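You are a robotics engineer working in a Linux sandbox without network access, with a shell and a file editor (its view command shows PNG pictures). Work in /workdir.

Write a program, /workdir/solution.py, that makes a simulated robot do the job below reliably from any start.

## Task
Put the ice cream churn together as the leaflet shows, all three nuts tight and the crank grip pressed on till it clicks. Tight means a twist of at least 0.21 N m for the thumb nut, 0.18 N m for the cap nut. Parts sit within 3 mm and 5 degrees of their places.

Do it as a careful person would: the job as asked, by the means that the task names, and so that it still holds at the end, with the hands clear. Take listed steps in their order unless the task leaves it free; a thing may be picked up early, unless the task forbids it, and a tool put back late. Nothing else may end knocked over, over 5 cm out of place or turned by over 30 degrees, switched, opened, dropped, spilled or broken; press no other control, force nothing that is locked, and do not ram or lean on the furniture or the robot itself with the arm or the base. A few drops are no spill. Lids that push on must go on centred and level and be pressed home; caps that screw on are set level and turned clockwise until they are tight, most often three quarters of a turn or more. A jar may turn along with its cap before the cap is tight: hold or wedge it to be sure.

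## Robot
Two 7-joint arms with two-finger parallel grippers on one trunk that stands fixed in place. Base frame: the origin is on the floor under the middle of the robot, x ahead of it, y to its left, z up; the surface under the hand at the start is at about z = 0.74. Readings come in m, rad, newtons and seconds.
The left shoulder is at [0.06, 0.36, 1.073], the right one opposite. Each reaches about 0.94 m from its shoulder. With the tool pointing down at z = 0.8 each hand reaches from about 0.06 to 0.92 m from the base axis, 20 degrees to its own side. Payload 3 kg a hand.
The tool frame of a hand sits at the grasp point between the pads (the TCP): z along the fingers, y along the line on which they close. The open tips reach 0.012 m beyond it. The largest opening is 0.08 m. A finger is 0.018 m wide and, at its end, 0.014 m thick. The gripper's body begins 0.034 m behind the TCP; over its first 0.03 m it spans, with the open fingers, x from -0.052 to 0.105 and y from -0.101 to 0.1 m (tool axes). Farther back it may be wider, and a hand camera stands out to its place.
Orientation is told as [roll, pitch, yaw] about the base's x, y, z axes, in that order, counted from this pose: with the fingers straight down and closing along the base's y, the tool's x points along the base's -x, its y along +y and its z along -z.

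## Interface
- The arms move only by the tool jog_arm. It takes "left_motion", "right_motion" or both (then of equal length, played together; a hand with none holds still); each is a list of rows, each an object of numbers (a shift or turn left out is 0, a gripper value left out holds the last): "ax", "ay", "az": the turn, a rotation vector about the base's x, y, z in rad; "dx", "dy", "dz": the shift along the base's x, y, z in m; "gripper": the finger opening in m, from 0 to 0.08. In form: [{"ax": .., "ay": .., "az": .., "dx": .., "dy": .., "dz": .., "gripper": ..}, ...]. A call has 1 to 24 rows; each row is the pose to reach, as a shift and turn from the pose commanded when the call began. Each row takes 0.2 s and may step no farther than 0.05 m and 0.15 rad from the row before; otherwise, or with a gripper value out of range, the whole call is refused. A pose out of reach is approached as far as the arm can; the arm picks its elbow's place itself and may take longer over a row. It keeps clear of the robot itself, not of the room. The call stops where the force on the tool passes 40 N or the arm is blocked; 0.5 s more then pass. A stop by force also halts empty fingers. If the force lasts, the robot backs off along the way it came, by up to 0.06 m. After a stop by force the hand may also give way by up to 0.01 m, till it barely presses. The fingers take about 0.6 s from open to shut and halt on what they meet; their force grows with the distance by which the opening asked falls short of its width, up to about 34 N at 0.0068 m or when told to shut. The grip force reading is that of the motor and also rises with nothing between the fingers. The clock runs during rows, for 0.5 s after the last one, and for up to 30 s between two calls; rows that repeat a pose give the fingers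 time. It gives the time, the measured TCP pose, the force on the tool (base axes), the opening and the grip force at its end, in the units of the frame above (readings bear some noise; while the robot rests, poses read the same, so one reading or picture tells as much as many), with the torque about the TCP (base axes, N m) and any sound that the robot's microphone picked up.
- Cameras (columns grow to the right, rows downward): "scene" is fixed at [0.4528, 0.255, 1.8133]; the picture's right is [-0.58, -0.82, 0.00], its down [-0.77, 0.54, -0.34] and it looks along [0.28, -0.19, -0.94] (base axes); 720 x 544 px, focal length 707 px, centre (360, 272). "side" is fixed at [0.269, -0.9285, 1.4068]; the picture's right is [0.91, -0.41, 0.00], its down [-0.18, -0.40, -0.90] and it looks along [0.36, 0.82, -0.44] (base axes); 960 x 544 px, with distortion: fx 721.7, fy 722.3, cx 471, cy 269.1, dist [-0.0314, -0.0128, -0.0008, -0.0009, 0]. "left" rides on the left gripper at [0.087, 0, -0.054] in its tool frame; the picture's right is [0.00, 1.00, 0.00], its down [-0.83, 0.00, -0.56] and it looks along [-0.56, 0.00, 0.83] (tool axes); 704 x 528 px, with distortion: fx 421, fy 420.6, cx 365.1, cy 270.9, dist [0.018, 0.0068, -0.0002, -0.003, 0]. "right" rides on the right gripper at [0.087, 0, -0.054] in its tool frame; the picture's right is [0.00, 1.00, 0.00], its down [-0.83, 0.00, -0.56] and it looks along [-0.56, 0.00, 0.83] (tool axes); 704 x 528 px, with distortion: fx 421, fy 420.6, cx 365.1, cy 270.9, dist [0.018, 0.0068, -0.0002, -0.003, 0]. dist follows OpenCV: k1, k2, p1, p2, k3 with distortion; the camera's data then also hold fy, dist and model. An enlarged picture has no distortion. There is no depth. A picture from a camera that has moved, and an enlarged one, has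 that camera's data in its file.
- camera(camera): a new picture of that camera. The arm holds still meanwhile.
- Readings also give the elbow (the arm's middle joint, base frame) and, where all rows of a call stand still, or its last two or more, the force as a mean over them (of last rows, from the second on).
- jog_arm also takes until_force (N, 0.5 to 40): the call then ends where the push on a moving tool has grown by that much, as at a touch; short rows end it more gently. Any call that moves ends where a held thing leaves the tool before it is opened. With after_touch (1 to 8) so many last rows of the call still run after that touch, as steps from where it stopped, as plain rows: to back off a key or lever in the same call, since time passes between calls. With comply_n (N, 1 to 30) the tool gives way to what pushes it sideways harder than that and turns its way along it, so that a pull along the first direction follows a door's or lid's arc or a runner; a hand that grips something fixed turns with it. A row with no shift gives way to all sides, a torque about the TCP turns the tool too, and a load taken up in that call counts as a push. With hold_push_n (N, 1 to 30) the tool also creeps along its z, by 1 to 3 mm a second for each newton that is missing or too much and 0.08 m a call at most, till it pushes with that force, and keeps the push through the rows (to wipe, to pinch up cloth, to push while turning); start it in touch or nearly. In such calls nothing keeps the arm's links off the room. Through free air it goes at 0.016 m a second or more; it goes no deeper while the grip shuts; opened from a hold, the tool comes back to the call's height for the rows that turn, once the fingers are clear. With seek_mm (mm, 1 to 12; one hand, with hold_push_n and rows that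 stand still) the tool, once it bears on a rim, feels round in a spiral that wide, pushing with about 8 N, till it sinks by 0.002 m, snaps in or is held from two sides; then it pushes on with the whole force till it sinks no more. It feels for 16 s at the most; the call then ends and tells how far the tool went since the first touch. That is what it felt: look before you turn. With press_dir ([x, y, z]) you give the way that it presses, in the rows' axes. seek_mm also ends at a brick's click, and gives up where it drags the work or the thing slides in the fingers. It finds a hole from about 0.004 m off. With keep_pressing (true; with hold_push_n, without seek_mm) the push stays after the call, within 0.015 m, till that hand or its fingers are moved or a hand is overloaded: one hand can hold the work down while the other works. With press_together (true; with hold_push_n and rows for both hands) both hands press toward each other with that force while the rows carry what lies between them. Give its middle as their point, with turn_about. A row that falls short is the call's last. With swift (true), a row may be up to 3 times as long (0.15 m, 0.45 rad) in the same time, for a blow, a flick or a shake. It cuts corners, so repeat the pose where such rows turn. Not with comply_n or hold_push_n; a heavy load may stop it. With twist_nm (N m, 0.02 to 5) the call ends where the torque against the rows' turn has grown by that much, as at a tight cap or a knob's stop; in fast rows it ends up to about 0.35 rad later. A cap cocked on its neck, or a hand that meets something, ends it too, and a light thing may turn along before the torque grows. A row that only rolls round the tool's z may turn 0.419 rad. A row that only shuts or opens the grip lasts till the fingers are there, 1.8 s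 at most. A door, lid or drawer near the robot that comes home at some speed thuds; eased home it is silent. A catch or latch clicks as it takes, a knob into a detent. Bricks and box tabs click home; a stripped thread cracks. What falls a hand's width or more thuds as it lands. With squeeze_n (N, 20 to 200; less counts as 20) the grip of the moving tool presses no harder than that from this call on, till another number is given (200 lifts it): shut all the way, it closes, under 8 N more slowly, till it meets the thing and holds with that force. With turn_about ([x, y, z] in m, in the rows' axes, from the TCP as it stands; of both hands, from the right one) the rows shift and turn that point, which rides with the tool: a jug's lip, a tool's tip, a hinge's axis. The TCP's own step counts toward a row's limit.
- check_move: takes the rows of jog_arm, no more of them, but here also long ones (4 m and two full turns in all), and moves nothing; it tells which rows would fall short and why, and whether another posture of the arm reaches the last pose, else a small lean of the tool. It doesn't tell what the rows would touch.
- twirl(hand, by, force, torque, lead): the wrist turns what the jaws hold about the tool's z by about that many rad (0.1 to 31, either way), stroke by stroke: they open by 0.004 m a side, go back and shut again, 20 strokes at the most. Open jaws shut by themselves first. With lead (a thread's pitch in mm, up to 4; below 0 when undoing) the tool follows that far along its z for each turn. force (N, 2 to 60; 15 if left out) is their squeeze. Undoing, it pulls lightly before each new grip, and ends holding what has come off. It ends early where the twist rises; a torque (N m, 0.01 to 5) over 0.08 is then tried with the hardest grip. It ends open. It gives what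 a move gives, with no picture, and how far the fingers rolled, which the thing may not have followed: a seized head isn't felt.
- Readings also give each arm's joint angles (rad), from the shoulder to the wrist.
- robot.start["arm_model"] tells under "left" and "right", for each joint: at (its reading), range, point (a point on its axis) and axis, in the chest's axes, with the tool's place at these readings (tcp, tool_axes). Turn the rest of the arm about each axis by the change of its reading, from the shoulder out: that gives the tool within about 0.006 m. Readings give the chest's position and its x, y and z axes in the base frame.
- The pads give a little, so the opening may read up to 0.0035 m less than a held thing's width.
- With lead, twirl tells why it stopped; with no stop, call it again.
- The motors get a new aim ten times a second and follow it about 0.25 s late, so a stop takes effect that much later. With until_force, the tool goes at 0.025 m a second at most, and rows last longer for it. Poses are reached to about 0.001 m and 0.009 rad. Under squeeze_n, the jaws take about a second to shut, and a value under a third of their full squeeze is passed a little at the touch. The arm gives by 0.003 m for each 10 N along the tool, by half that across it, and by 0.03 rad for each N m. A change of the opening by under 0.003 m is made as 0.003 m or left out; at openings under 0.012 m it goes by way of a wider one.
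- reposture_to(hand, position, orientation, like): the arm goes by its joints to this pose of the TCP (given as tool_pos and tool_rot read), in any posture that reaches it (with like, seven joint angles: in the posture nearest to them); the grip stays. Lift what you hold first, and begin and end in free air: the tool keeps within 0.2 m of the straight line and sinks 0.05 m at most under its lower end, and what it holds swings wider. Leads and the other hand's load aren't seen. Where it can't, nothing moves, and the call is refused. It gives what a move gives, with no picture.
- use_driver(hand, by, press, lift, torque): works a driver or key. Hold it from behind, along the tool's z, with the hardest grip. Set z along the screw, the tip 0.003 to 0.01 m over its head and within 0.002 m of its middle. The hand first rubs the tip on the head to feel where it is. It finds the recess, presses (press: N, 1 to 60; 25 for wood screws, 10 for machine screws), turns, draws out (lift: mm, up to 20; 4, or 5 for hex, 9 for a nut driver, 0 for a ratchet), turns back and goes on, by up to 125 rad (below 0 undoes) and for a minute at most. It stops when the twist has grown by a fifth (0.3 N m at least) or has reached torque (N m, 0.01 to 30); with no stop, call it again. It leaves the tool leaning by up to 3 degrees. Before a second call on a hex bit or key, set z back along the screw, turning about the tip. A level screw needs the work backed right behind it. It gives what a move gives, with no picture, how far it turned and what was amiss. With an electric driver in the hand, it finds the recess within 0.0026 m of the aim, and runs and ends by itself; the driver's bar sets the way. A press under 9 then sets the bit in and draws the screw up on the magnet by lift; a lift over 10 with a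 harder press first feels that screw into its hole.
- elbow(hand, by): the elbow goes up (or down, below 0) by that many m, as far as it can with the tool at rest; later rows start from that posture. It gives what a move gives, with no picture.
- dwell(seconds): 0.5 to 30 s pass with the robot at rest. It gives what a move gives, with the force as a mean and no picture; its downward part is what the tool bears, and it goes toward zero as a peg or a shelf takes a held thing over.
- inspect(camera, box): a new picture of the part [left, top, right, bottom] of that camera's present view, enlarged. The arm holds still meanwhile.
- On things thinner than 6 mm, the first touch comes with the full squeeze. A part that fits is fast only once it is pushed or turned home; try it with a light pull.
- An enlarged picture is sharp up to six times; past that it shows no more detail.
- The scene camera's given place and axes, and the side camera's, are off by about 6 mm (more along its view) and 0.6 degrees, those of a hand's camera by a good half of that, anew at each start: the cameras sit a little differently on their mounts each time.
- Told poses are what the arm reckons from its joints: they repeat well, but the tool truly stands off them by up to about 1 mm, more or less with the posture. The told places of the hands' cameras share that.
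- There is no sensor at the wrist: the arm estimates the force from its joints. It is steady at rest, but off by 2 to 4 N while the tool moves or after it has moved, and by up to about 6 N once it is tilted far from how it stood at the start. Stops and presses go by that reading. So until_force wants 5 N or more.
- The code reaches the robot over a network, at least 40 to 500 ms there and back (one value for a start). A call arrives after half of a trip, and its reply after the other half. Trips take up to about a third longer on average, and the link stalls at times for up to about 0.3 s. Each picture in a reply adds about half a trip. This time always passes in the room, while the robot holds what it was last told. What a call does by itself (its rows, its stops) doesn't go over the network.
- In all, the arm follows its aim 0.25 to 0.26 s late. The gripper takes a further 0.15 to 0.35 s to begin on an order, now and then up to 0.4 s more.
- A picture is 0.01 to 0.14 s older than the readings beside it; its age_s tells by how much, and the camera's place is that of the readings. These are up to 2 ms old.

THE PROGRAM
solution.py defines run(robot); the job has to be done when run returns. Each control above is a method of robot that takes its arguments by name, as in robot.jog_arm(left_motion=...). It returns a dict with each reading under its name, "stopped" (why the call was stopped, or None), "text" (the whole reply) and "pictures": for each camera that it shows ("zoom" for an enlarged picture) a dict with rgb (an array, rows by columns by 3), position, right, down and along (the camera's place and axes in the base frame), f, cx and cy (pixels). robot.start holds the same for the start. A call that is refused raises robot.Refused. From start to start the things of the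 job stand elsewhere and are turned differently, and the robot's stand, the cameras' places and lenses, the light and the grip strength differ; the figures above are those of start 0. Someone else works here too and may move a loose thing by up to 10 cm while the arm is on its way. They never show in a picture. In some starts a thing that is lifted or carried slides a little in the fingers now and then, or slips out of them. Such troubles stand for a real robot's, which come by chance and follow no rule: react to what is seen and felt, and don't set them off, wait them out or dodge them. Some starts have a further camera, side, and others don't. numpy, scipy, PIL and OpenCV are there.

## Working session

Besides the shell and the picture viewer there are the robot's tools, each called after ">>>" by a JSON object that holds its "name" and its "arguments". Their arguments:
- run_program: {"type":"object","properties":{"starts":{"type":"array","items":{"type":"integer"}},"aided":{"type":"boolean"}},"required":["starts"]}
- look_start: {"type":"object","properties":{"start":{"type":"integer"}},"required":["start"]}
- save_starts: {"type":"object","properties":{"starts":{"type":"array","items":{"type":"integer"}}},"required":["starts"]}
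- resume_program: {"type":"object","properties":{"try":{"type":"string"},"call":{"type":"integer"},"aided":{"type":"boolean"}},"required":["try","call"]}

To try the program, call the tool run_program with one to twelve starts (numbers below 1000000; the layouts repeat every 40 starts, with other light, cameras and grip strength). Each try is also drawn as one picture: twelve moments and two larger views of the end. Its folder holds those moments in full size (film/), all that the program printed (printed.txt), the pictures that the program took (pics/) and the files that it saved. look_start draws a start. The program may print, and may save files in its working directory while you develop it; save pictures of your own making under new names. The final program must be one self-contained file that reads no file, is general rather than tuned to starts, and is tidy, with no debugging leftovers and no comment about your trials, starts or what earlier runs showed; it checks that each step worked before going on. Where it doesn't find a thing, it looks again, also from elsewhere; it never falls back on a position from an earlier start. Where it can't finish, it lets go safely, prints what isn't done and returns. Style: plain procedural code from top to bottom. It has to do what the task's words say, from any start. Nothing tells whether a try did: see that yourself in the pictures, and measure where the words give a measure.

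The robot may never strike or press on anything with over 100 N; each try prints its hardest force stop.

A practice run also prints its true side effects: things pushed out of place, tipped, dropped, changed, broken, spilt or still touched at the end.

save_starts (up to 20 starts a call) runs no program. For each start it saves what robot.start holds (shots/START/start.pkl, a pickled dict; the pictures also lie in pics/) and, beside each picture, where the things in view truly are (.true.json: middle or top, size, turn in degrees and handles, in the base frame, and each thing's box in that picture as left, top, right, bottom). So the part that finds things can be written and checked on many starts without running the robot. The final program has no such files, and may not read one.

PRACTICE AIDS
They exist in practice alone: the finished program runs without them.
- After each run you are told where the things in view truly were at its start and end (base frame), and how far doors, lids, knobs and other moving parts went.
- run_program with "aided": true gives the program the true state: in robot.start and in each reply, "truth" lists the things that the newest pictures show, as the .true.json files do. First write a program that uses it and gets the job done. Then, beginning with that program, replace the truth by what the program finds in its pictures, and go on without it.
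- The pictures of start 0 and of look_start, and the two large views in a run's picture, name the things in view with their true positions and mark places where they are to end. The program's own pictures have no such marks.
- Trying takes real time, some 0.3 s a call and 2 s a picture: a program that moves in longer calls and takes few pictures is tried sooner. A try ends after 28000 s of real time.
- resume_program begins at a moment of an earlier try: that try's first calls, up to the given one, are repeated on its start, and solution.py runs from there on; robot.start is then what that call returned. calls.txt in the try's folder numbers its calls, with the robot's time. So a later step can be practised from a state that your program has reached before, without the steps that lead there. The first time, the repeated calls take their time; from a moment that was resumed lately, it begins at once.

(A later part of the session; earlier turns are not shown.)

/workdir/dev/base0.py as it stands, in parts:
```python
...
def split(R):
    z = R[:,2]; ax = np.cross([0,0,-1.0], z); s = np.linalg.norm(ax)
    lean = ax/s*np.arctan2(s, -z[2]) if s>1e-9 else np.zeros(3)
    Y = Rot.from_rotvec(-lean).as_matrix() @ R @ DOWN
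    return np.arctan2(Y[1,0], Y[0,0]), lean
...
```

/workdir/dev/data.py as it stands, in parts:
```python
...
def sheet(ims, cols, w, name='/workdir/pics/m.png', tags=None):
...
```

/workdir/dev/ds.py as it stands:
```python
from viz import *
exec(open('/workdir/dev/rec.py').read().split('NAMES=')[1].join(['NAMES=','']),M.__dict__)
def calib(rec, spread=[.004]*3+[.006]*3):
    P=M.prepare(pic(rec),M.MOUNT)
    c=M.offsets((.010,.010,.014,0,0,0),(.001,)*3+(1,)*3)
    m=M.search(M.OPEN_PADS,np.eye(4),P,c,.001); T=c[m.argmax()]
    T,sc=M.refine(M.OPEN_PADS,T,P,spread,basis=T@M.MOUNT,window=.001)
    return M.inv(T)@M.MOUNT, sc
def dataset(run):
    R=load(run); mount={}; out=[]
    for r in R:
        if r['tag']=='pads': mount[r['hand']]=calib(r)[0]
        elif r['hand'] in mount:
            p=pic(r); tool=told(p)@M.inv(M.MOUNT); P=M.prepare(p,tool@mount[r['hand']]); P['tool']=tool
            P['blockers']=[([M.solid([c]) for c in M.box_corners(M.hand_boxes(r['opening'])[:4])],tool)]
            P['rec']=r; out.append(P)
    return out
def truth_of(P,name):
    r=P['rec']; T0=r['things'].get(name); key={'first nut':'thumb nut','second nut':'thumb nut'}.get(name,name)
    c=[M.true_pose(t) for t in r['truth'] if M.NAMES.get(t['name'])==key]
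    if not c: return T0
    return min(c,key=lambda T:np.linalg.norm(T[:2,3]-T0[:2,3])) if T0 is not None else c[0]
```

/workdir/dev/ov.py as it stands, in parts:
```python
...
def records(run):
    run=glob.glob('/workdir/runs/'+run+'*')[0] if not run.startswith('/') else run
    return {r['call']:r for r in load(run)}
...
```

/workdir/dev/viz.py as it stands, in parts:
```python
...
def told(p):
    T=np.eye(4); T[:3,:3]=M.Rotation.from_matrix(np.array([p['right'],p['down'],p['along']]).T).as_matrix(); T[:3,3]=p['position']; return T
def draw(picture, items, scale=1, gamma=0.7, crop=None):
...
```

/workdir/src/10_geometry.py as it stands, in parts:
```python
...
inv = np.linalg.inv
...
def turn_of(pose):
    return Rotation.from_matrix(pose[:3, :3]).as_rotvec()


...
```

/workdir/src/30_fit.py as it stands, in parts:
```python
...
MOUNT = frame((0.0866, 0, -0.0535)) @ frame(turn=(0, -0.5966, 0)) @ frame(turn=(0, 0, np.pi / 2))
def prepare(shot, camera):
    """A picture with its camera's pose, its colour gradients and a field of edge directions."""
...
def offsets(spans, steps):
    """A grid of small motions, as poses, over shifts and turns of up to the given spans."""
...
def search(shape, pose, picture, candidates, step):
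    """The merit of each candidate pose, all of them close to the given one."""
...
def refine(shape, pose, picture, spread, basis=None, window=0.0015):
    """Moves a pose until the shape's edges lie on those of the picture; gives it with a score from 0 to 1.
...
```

View /workdir/pics/m.png

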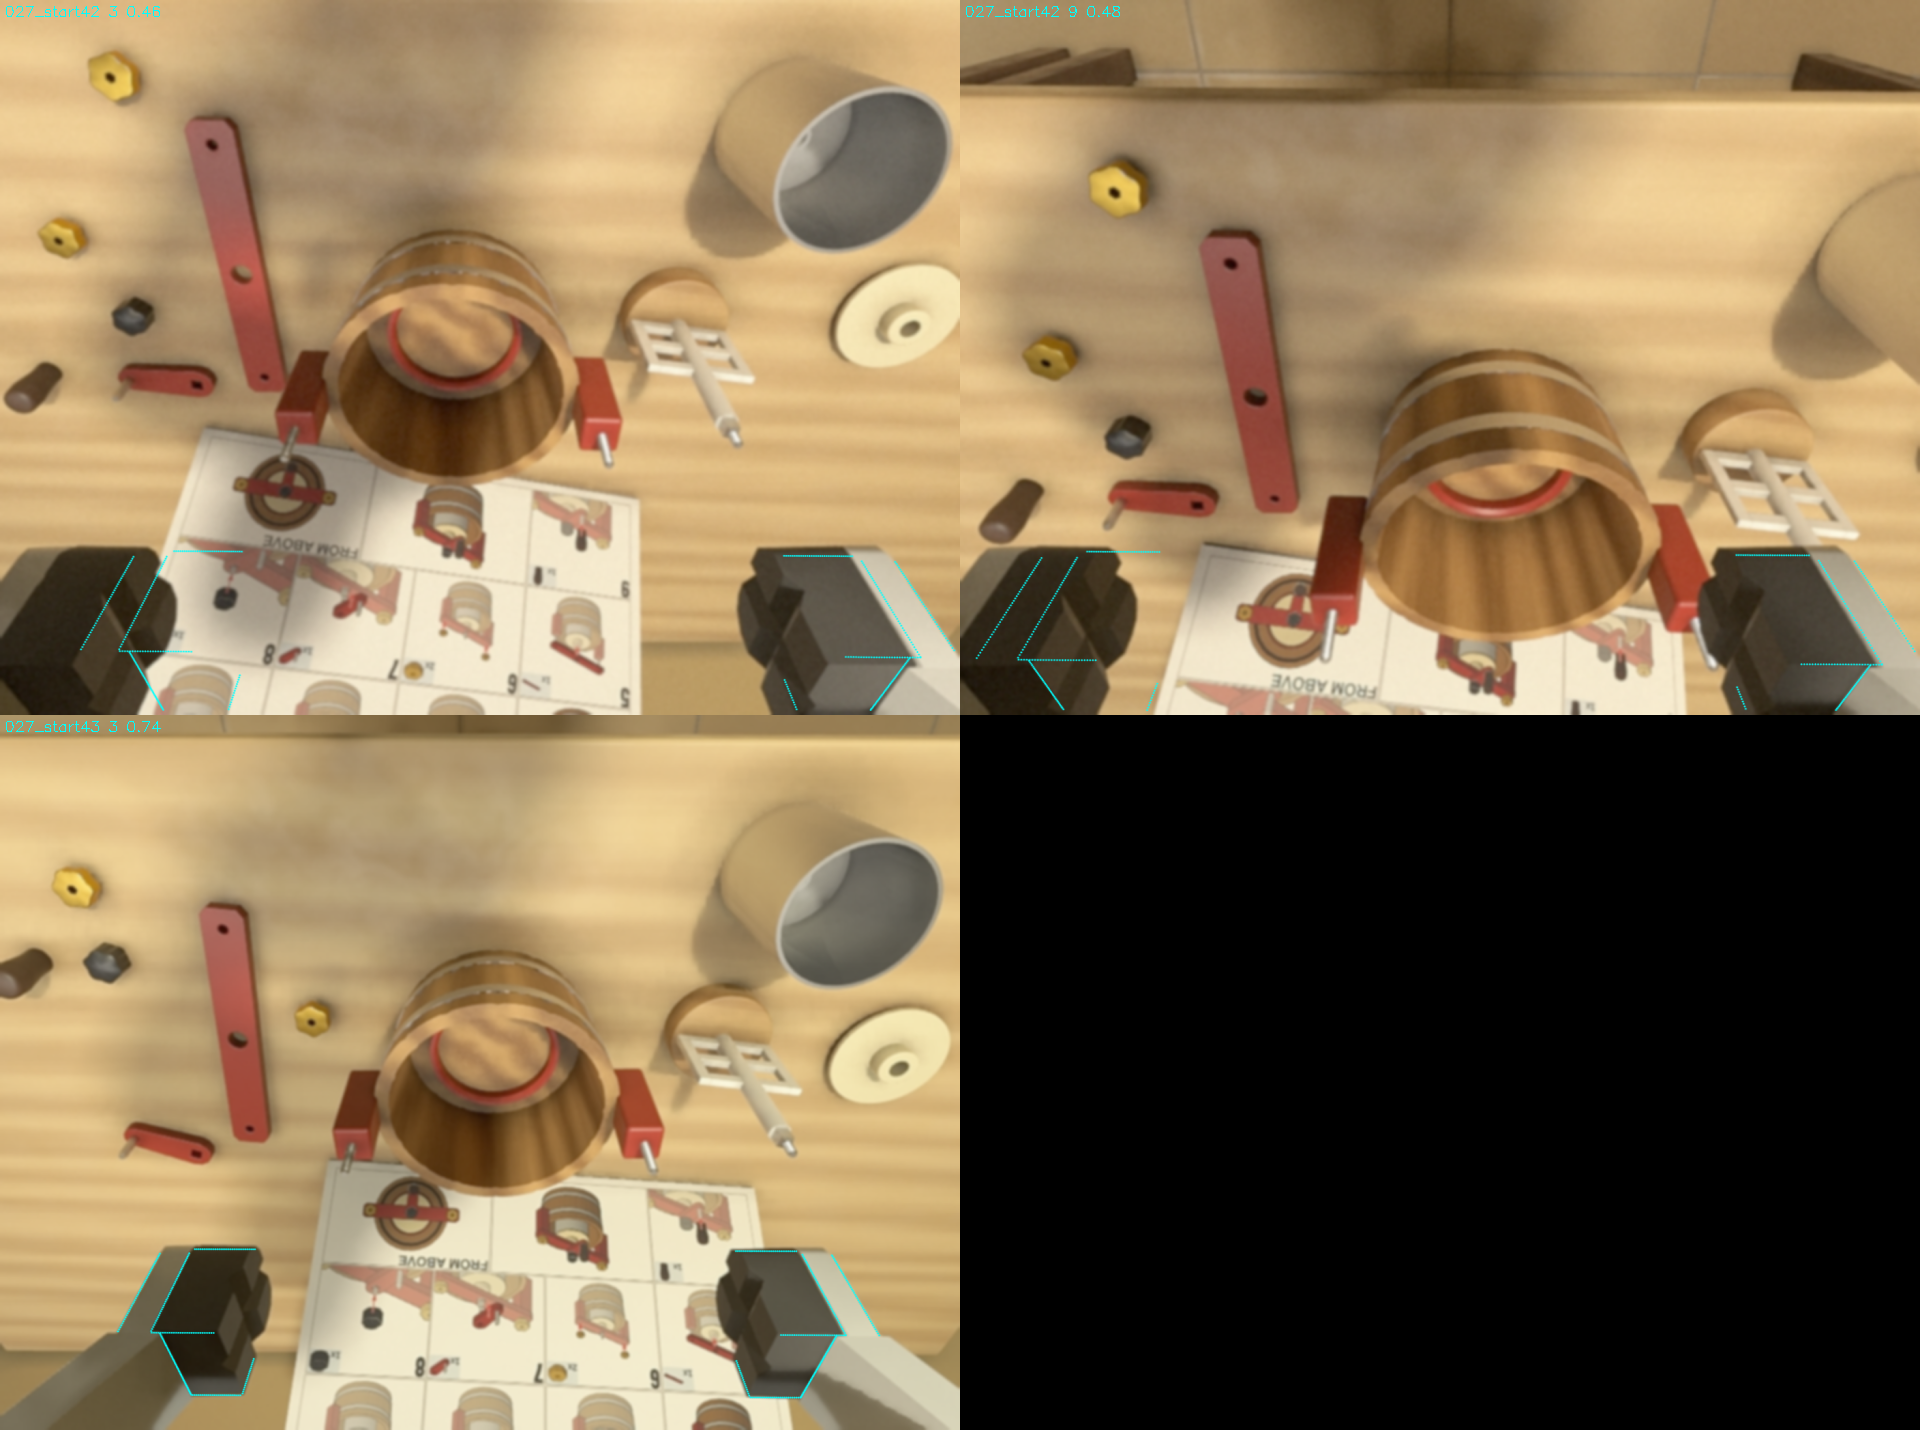

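```bash
cd /workdir; cat > /tmp/cal2.py <<'E'
import sys; sys.path.insert(0,'/workdir/dev')
from ov import *
import time
offs=[]
for run in sorted(glob.glob('/workdir/runs/02[3-7]_start*')):
    try: R=records(run)
    except Exception: continue
    seen=set()
    for k,r in R.items():
        if r['mount'] is not None and r['hand'] not in seen and np.abs(r['mount']-M.MOUNT).max()>1e-9:
            seen.add(r['hand']); d=M.inv(M.MOUNT)@r['mount']; offs.append((int(run.split('start')[1]),r['hand'][0],*np.round(d[:3,3]*1000).astype(int)))
offs=sorted(set((a,b,int(c),int(d),int(e)) for a,b,c,d,e in offs)); A=np.array([o[2:] for o in offs]); print(len(A),A.std(0),A.min(0),A.max(0))
R=records('027_start42'); p=pic(R[3]); print((told(p)@M.inv(M.MOUNT))[:3,3],p['f'])
for k in (3,5,7,9):
    P=dict(M.prepare(pic(R[k]),M.MOUNT)); t=time.time()
    shifts = M.MOUNT@M.offsets((0.016, 0.016, 0.032, 0, 0, 0), [0.001,.001,.002,1,1,1])@M.inv(M.MOUNT)
    m=M.search(M.OPEN_PADS, np.eye(4), P, shifts, 0.001); pose = shifts[m.argmax()]
    pose, score = M.refine(M.OPEN_PADS, pose, P, [0.004] * 3 + [0.006] * 3, pose @ M.MOUNT, 0.001)
    d=M.inv(M.MOUNT)@M.inv(pose)@M.MOUNT
    print(k,m.max(),score,d[:3,3],M.turn_of(d),time.time()-t)
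sheet([draw(P,[(M.OPEN_PADS,pose)],scale=2)],1,900,tags=['x'])
E
python3 /tmp/cal2.py
```

```text
67 [2.1699 1.9587 3.9252] [-5 -4 -7] [ 6  5 10]
[0.5796 0.1599 1.1191] 442.0
3 0.5775078592794277 0.752493162024261 [0.0031 0.0041 0.0204] [-0.0023 -0.0034 -0.0004] 0.8102998733520508
5 0.6102852423704064 0.7446064549957163 [0.0032 0.0039 0.0205] [-0.0028 -0.0023  0.0019] 0.75193190574646
7 0.6252071445873334 0.8026015425898014 [0.0031 0.0039 0.0205] [-0.0028 -0.0009  0.0018] 0.7485435009002686
9 0.5871106629324505 0.7679634066513492 [0.0031 0.004  0.0205] [-0.0023 -0.0016  0.002 ] 0.7759950160980225
```

View /workdir/pics/m.png

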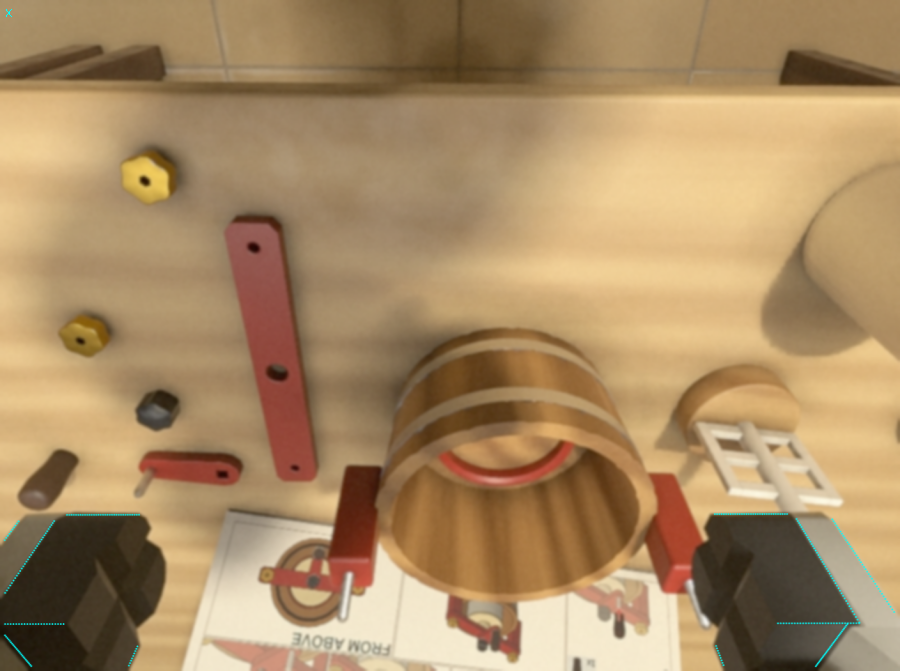

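View /workdir/runs/027_start43/film.png

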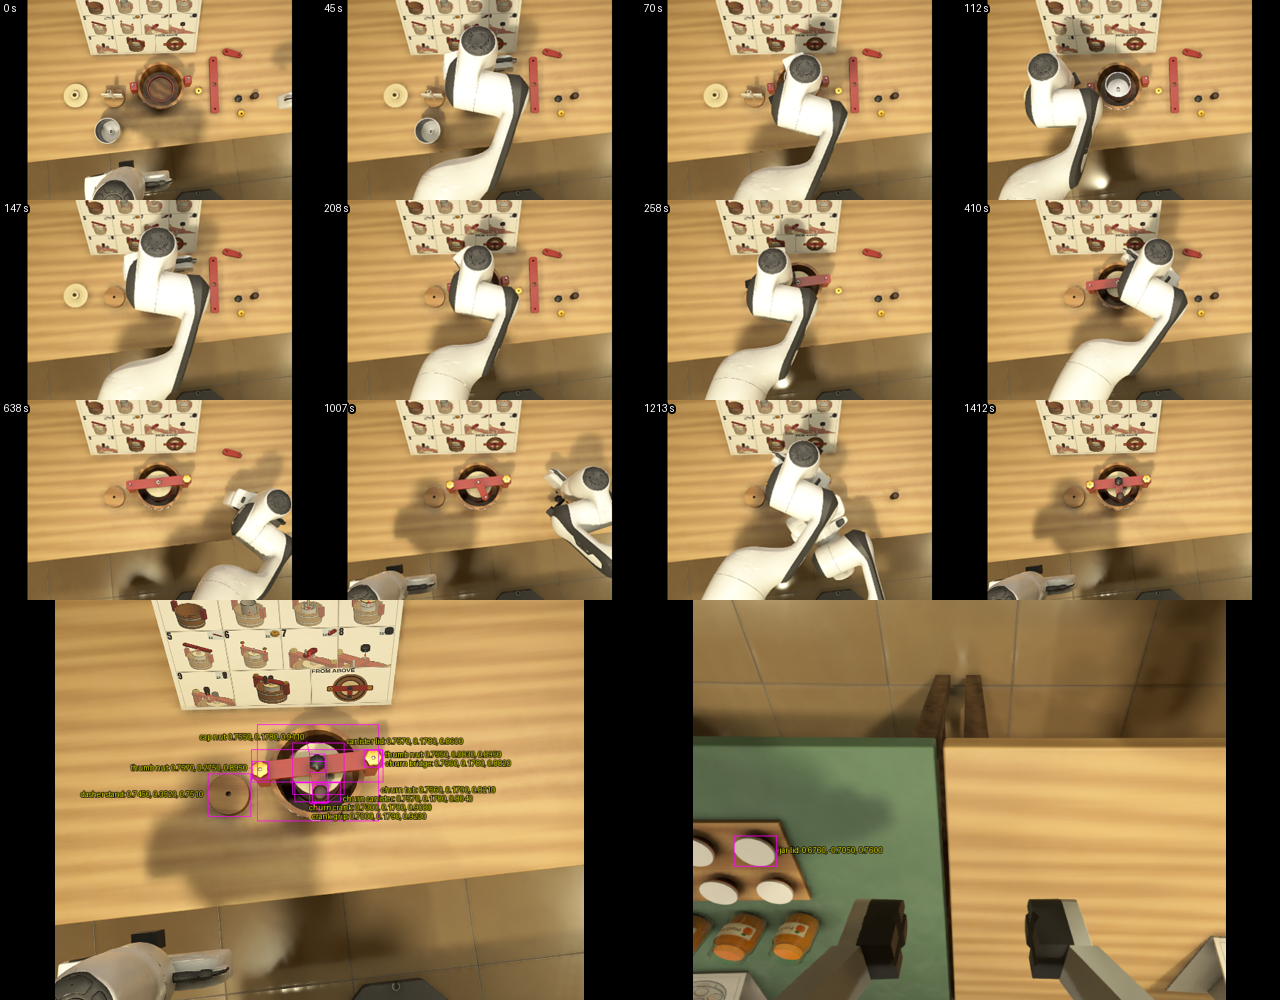

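```bash
cd /workdir; sed -n '/== tighten the cap nut/,/== press on the grip/p' runs/027_start43/printed.txt | grep -v near | cut -c1-200 | tail -22; grep -nE "reposture|twirl" runs/027_start43/calls.txt | tail -8; ls runs/027_start43 runs/027_start43/film
```

```text
296 t988 == tighten the cap nut 
299 t995 crank crank 0.81 [756.4 178.1 891.0 y-162.9 t8.6]  ERR(2.6 0.1 10.0) -0.9
299 t995 turn 4.69 
302 t998 close tub 0.43 [756.4 178.6 740.0 y-91.1 t0.0] off=(0.2 -0.1 0.0) all=0.43  ERR(0.4 -0.4 0.0) -1.1
302 t998 plan move cap nut 1.05 right [660.0 -120.0 740.0 y-170.9 t0.0]  ERR(-26.0 7.0 0.0) 0.1
306 t1007 close cap nut 0.87 [685.9 -126.4 740.0 y69.4 t0.0] off=(-2.3 1.8 -0.0) all=0.87  ERR(-0.1 0.6 0.0) 0.4
312 t1017 pick cap nut 0.0263 [685.9 -126.4 740.0 y69.4 t0.0] hand=right cost=0.37 lean=0.0000 x=0.0000  ERR(-0.1 0.6 0.0) 0.4
315 t1024 held cap nut 0.76 [659.6 -119.6 760.7 y-171.2 t0.7] off=(-0.3 -0.1 -0.2) turn=(-1.6 -13.8 0.1)  ERR(-0.4 -0.6 0.7) -0.2
325 t1042 close cap nut 0.84 [660.6 -120.5 740.0 y-163.0 t0.0] off=(0.1 -0.9 0.0) all=0.84  ERR(-0.4 -1.5 0.0) 0.0
331 t1051 pick cap nut 0.0266 [660.6 -120.5 740.0 y-163.0 t0.0] hand=left cost=0.50 lean=0.0000 x=0.0000  ERR(-0.4 -1.5 0.0) 0.0
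334 t1058 held cap nut 0.77 [756.2 178.5 930.5 y-121.4 t1.4] off=(0.5 0.0 -0.3) turn=(0.0 -24.0 0.1)  ERR(1.2 -1.5 0.5) -0.4
335 t1058 track bridge 0.85 [756.5 176.7 876.0 y89.6 t0.0] off=(0.5 -1.3 -0.0)  ERR(0.5 -1.3 -0.0) -0.4
336 t1058 shaft dasher 0.86 [756.7 179.1 758.0 y90.9 t0.7] off=(0.2 -1.4 -0.0)  ERR(0.7 0.1 0.0) -17.1
340 t1067 slide cap nut [755.9 176.7 907.1 y-121.3 t0.2] short=0.0001 force=(1.7 -2.4 0.8)  ERR(0.9 -3.3 -22.9) -0.3
349 t1150 twirl cap nut (755.6 176.0 922.7) None 
350 t1213 twirl cap nut (755.5 176.5 920.9) None 
  [stop] 351 the twist at the wrist rose to the torque asked for
351 t1260 twirl cap nut (756.3 176.8 920.8) the twist at the wrist rose to the torque asked for 
360 t1273 twist -0.0600 0.30 0.0400 steps=5 
366 t1284 confirm cap nut 0.77 [756.2 177.3 901.0 y-50.2 t0.0] off=(-0.8 1.5 0.0)  ERR(0.2 -0.7 0.0) -1.2
366 t1284 == press on the grip 
242:242 795.3 s twirl
243:243 861.8 s twirl
244:244 899.5 s twirl
342:342 1075.0 s reposture_to
349:349 1150.1 s twirl
350:350 1213.4 s twirl
351:351 1259.6 s twirl
364:364 1282.8 s reposture_to
runs/027_start43:
calls.txt
film
film.png
log.pkl
pics
printed.txt
solution.py

runs/027_start43/film:
00_0s.png
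01_45s.png
02_70s.png
03_112s.png
04_147s.png
05_208s.png
06_258s.png
07_410s.png
08_638s.png
09_1007s.png
10_1213s.png
11_1412s.png
```

```bash
cd /workdir; wc -l src/*.py; cat dev/mk; cat dev/ed.py
```

```text
   61 src/10_geometry.py
  130 src/20_shapes.py
  167 src/30_fit.py
  145 src/35_find.py
  204 src/40_motion.py
  219 src/50_look.py
  242 src/60_plan.py
  188 src/70_handle.py
  299 src/80_steps.py
   63 src/90_run.py
 1718 total
#!/bin/bash
# dev/mk [extra.py]: builds solution.py with the logging; dev/mk final: without
cd /workdir
if [ "$1" = final ]; then cat src/*.py | grep -v '#D$' > solution.py
else cat src/*.py dev/rec.py "$@" > solution.py; fi
python3 -c "compile(open('/workdir/solution.py').read(),'s','exec')" && wc -l solution.py
import glob
def _p(f): return glob.glob('/workdir/src/'+f+'*')[0]
def sub(f,a,b,n=1):
    s=open(_p(f)).read(); assert s.count(a)>=1,(f,a); assert n==0 or s.count(a)==n,(f,a,s.count(a)); open(_p(f),'w').write(s.replace(a,b))
def cut(f,a,b,new):
    s=open(_p(f)).read(); i=s.index(a); j=s.index(b,i) if b else len(s); open(_p(f),'w').write(s[:i]+new+s[j:])
```

```bash
cd /workdir; cat src/10*.py src/20*.py
```

```text
"""Puts the ice cream churn together as its leaflet shows.

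The left arm assembles. The right arm brings over what the left cannot reach
and holds the crank while the cap nut is tightened. Parts are found by fitting
the edges of their known shapes to the pictures of the hand cameras.
"""
import itertools

import cv2
import numpy as np
from scipy.spatial import ConvexHull, cKDTree
from scipy.spatial.transform import Rotation

# ---------------------------------------------------------------- frames

TABLE = 0.74
DOWN = np.diag([-1.0, 1.0, -1.0, 1.0])
inv = np.linalg.inv
norm = np.linalg.norm


def frame(position=(0, 0, 0), turn=(0, 0, 0)):
    pose = np.eye(4)
    pose[:3, :3] = Rotation.from_rotvec(turn).as_matrix()
    pose[:3, 3] = position
    return pose


def upright(x, y, z, yaw=0.0):
    return frame((x, y, z), (0, 0, yaw))


def apply(pose, points):
    return np.asarray(points, float) @ pose[:3, :3].T + pose[:3, 3]


def turn_of(pose):
    return Rotation.from_matrix(pose[:3, :3]).as_rotvec()


def yaw_of(pose):
    return np.arctan2(pose[1, 0], pose[0, 0])


def roll_of(pose):
    return np.arctan2(pose[2, 1], pose[2, 2])


def shifted(pose, dx=0.0, dy=0.0, dz=0.0):
    return frame((dx, dy, dz)) @ pose


def turned_about(point, angle):
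    """The motion that turns things round the upright axis through this point."""
    return upright(*point, angle) @ frame(-point)


def wrap(angle, period=2 * np.pi):
    return (angle + period / 2) % period - period / 2


# ---------------------------------------------------------------- shapes of the parts (given in mm)
# A part's frame has its origin under its middle, z up and x along its length.


def loop(corners, z):
    corners = np.vstack([corners, corners[:1]])
    return np.c_[corners, np.full(len(corners), z)] / 1000


def circle(radius, z, x=0.0, sides=36, lobes=0.0):
    angles = np.arange(sides) * 2 * np.pi / sides
    radii = radius + lobes * np.cos(6 * angles)
    return loop(np.c_[x + radii * np.cos(angles), radii * np.sin(angles)], z)


def oblong(half_x, half_y, z, x=0.0, cut=0.01):
    half = np.array([(half_x, cut - half_y), (half_x, half_y - cut), (half_x - cut, half_y), (cut - half_x, half_y)])
    return loop(np.vstack([half, -half]) + (x, 0), z)


def turned(profile, x=0.0, sides=24):
    return [circle(radius, z, x, sides) for radius, z in profile]


def spaced(lines, count):
    """So many points, evenly spread along the lines, with their tangents."""
    starts = np.vstack([line[:-1] for line in lines])
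    spans = np.vstack([np.diff(line, axis=0) for line in lines])
    lengths = norm(spans, axis=1) + 1e-9
    ends = np.cumsum(lengths)
    along = (np.arange(count) + 0.5) * ends[-1] / count
    index = np.searchsorted(ends, along)
    tangents = spans[index] / lengths[index, None]
    return starts[index] + spans[index] - tangents * (ends[index] - along)[:, None], tangents


def solid(rings):
    corners = np.vstack(rings)
    return corners, np.unique(ConvexHull(corners).equations.round(7), axis=0)


def shape(bodies=(), lines=(), masks=()):
    """bodies are convex stacks of rings that show their outline, masks only hide, lines are further edges."""
    rings = []
    for body in (*bodies, *masks):
        for low, high in zip(body, body[1:]):
            count = int(abs(high[0, 2] - low[0, 2]) / 0.008) + 2
            rings += [low + (high - low) * share for share in np.linspace(0, 1, count)]
    length = sum(norm(np.diff(ring, axis=0), axis=1).sum() for ring in rings)
    return dict(solids=[solid(body) for body in bodies], masks=[solid(body) for body in masks],
                lines=list(lines), cloud=spaced(rings, int(length / 0.004) + 1)[0] if rings else None)


STUD_X = 0.096
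PIN_X = 0.0547


def crank_plate(z):
    head, end = circle(13.8, z, 0, 12)[3:10], circle(10.9, z, 54.5, 12)[[9, 10, 11, 0, 1, 2, 3]]
    return np.vstack([head, end, head[:1]])


def tub_shape():
    bodies = [turned([(78, 0), (86, 96.8)], sides=48)]
    for x in (-96, 96):
        bodies += [[oblong(12, 12, z, x, 1) for z in (59, 136)], turned([(3, 136), (3, 160), (2, 162)], x, 12)]
    return shape(bodies, [circle(86, 96.8, sides=48), circle(76, 96.8, sides=48)])


def dasher_shape(foot, sides=()):
    bodies = [turned([(7, foot), (7, 132)]), [oblong(4.3, 4.3, z) for z in (132, 141)],
              turned([(3, 141), (3, 151), (2, 153)], sides=12)]
    for side in sides:
        bodies.append([oblong(4.2, 2.5, z, side * 33.8) for z in (20, 81)])
        bodies += [[oblong(12, 2.5, z + up, side * 18.5) for up in (0, 8.5)] for z in (20, 46.2, 72.5)]
    return shape(bodies, [circle(7, 132), oblong(4.3, 4.3, 141)], [turned([(5, 0), (5, foot)], sides=12)])


THUMB_NUT = shape(masks=[[circle(12.5, z, lobes=0.95) for z in (4.3, 15)], turned([(8, 0), (8, 4.3)])],
                  lines=[circle(13.1, 14.7, lobes=0.95), circle(13.1, 4.3, lobes=0.95), circle(3.35, 15, lobes=0.25),
                         circle(8, 0), circle(3.35, 0, lobes=0.25)])
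CAP_NUT = [circle(8.5, 0), circle(12.8, 0.6, lobes=0.95), circle(12.8, 17.2, lobes=0.95), circle(8, 20.2), circle(3, 21)]
CRANK_PLATE = [crank_plate(0), crank_plate(11.5)]
CRANK_PIN = turned([(4, 11.5), (4, 34.6), (2.9, 37)], 54.7, 12)
CANISTER_WALL = turned([(44.9, 0), (44.9, 100)], sides=48)
BRIDGE_HOLES = shape(lines=[circle(8.2, 12), circle(3.75, 12, -96), circle(3.75, 12, 96)])
SHAPES = {
    "tub": tub_shape(),
    "canister": shape(masks=[CANISTER_WALL], lines=[circle(44.9, 100, sides=48), circle(42.4, 100, sides=48)]),
    "dasher": dasher_shape(19, (-1, 1)),
    "stand": shape([turned([(40, 0), (40, 21), (8, 21)], sides=36)], [circle(40, 21)]),
    "lid": shape([turned([(47, 6.6), (47, 10.1)], sides=48), turned([(15.7, 10.1), (15.7, 25)])],
                 [circle(15.7, 25), circle(7.6, 25)]),
    "bridge": shape([[oblong(112, 16, z, cut=6) for z in (0.5, 12)]], [oblong(112, 16, 12, cut=6)] + BRIDGE_HOLES["lines"]),
    "first nut": THUMB_NUT,
    "second nut": THUMB_NUT,
    "crank": shape([CRANK_PLATE, CRANK_PIN], [crank_plate(11.5), oblong(4.75, 4.75, 11.5), oblong(4.75, 4.75, 0)]),
    "cap nut": shape([CAP_NUT], CAP_NUT[1:3] + [circle(3.3, 0)]),
    "grip": shape([turned([(10.4, 0), (10.4, 16)]), turned([(9.8, 8), (12.9, 30.5), (12, 41.6), (9.6, 44.5), (6.5, 46)])]),
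}
FULL_CANISTER = shape([CANISTER_WALL], SHAPES["canister"]["lines"] + CANISTER_WALL[:1])
COLLAR = dict(THUMB_NUT, lines=[circle(8, 0)])
# The details that tell which way round a toppled part lies.
TELLTALES = {"canister": shape(masks=[CANISTER_WALL], lines=[circle(42.4, 100, sides=48)]), "first nut": COLLAR,
             "second nut": COLLAR, "crank": shape([CRANK_PIN], masks=[CRANK_PLATE]),
             "cap nut": shape(masks=[CAP_NUT], lines=[circle(3.3, 0)])}
SHAFT = dasher_shape(110)
STUD = shape([turned([(3, 148), (3, 160), (2, 162)], sides=12)], [circle(2, 162)])

PAD_EDGES = np.array([[(5.9, 40, 11.7), (5.9, 50.3, 11.7)], [(8.5, 40, -5), (8.5, 49.3, -5)],
                      [(-8.5, 40, -5), (-8.5, 48, -5)], [(-8.5, 40, -5), (-8.5, 40, 1)],
                      [(8.5, 49.3, -5), (8.5, 49.3, 9)], [(8.5, 48, -5), (-8.5, 48, -5)],
                      [(8.5, 54, -5), (8.5, 54, 9)]]) / 1000
OPEN_PADS = shape(lines=[edge * (1, side, 1) for edge in PAD_EDGES for side in (-1, 1)])


def hand_boxes(opening):
    """Lower and upper corners, in the tool's frame, of the fingers (first four), body, camera and wrist."""
    inner = 500 * opening
    finger = np.array([[(-9, inner, -5), (9, inner + 14, 12)], [(-11, inner + 8, -34), (11, inner + 27, -5)]])
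    rest = np.array([[(-23, -102, -100), (23, 102, -34)], [(-30, -65, -100), (30, 65, -50)],
                     [(-53, -28, -100), (-30, 28, -45)], [(23, -17, -90), (94, 17, -34)], [(94, -17, -90), (108, 17, -46)],
                     [(-37, -100, -155), (37, 100, -100)], [(-48, -48, -260), (48, 48, -100)]])
    return np.sort(np.vstack([finger, finger * (1, -1, 1), rest]), axis=1) / 1000


def box_corners(boxes):
    return np.array([[(box[i, 0], box[j, 1], box[k, 2]) for i, j, k in np.ndindex(2, 2, 2)] for box in boxes])
```

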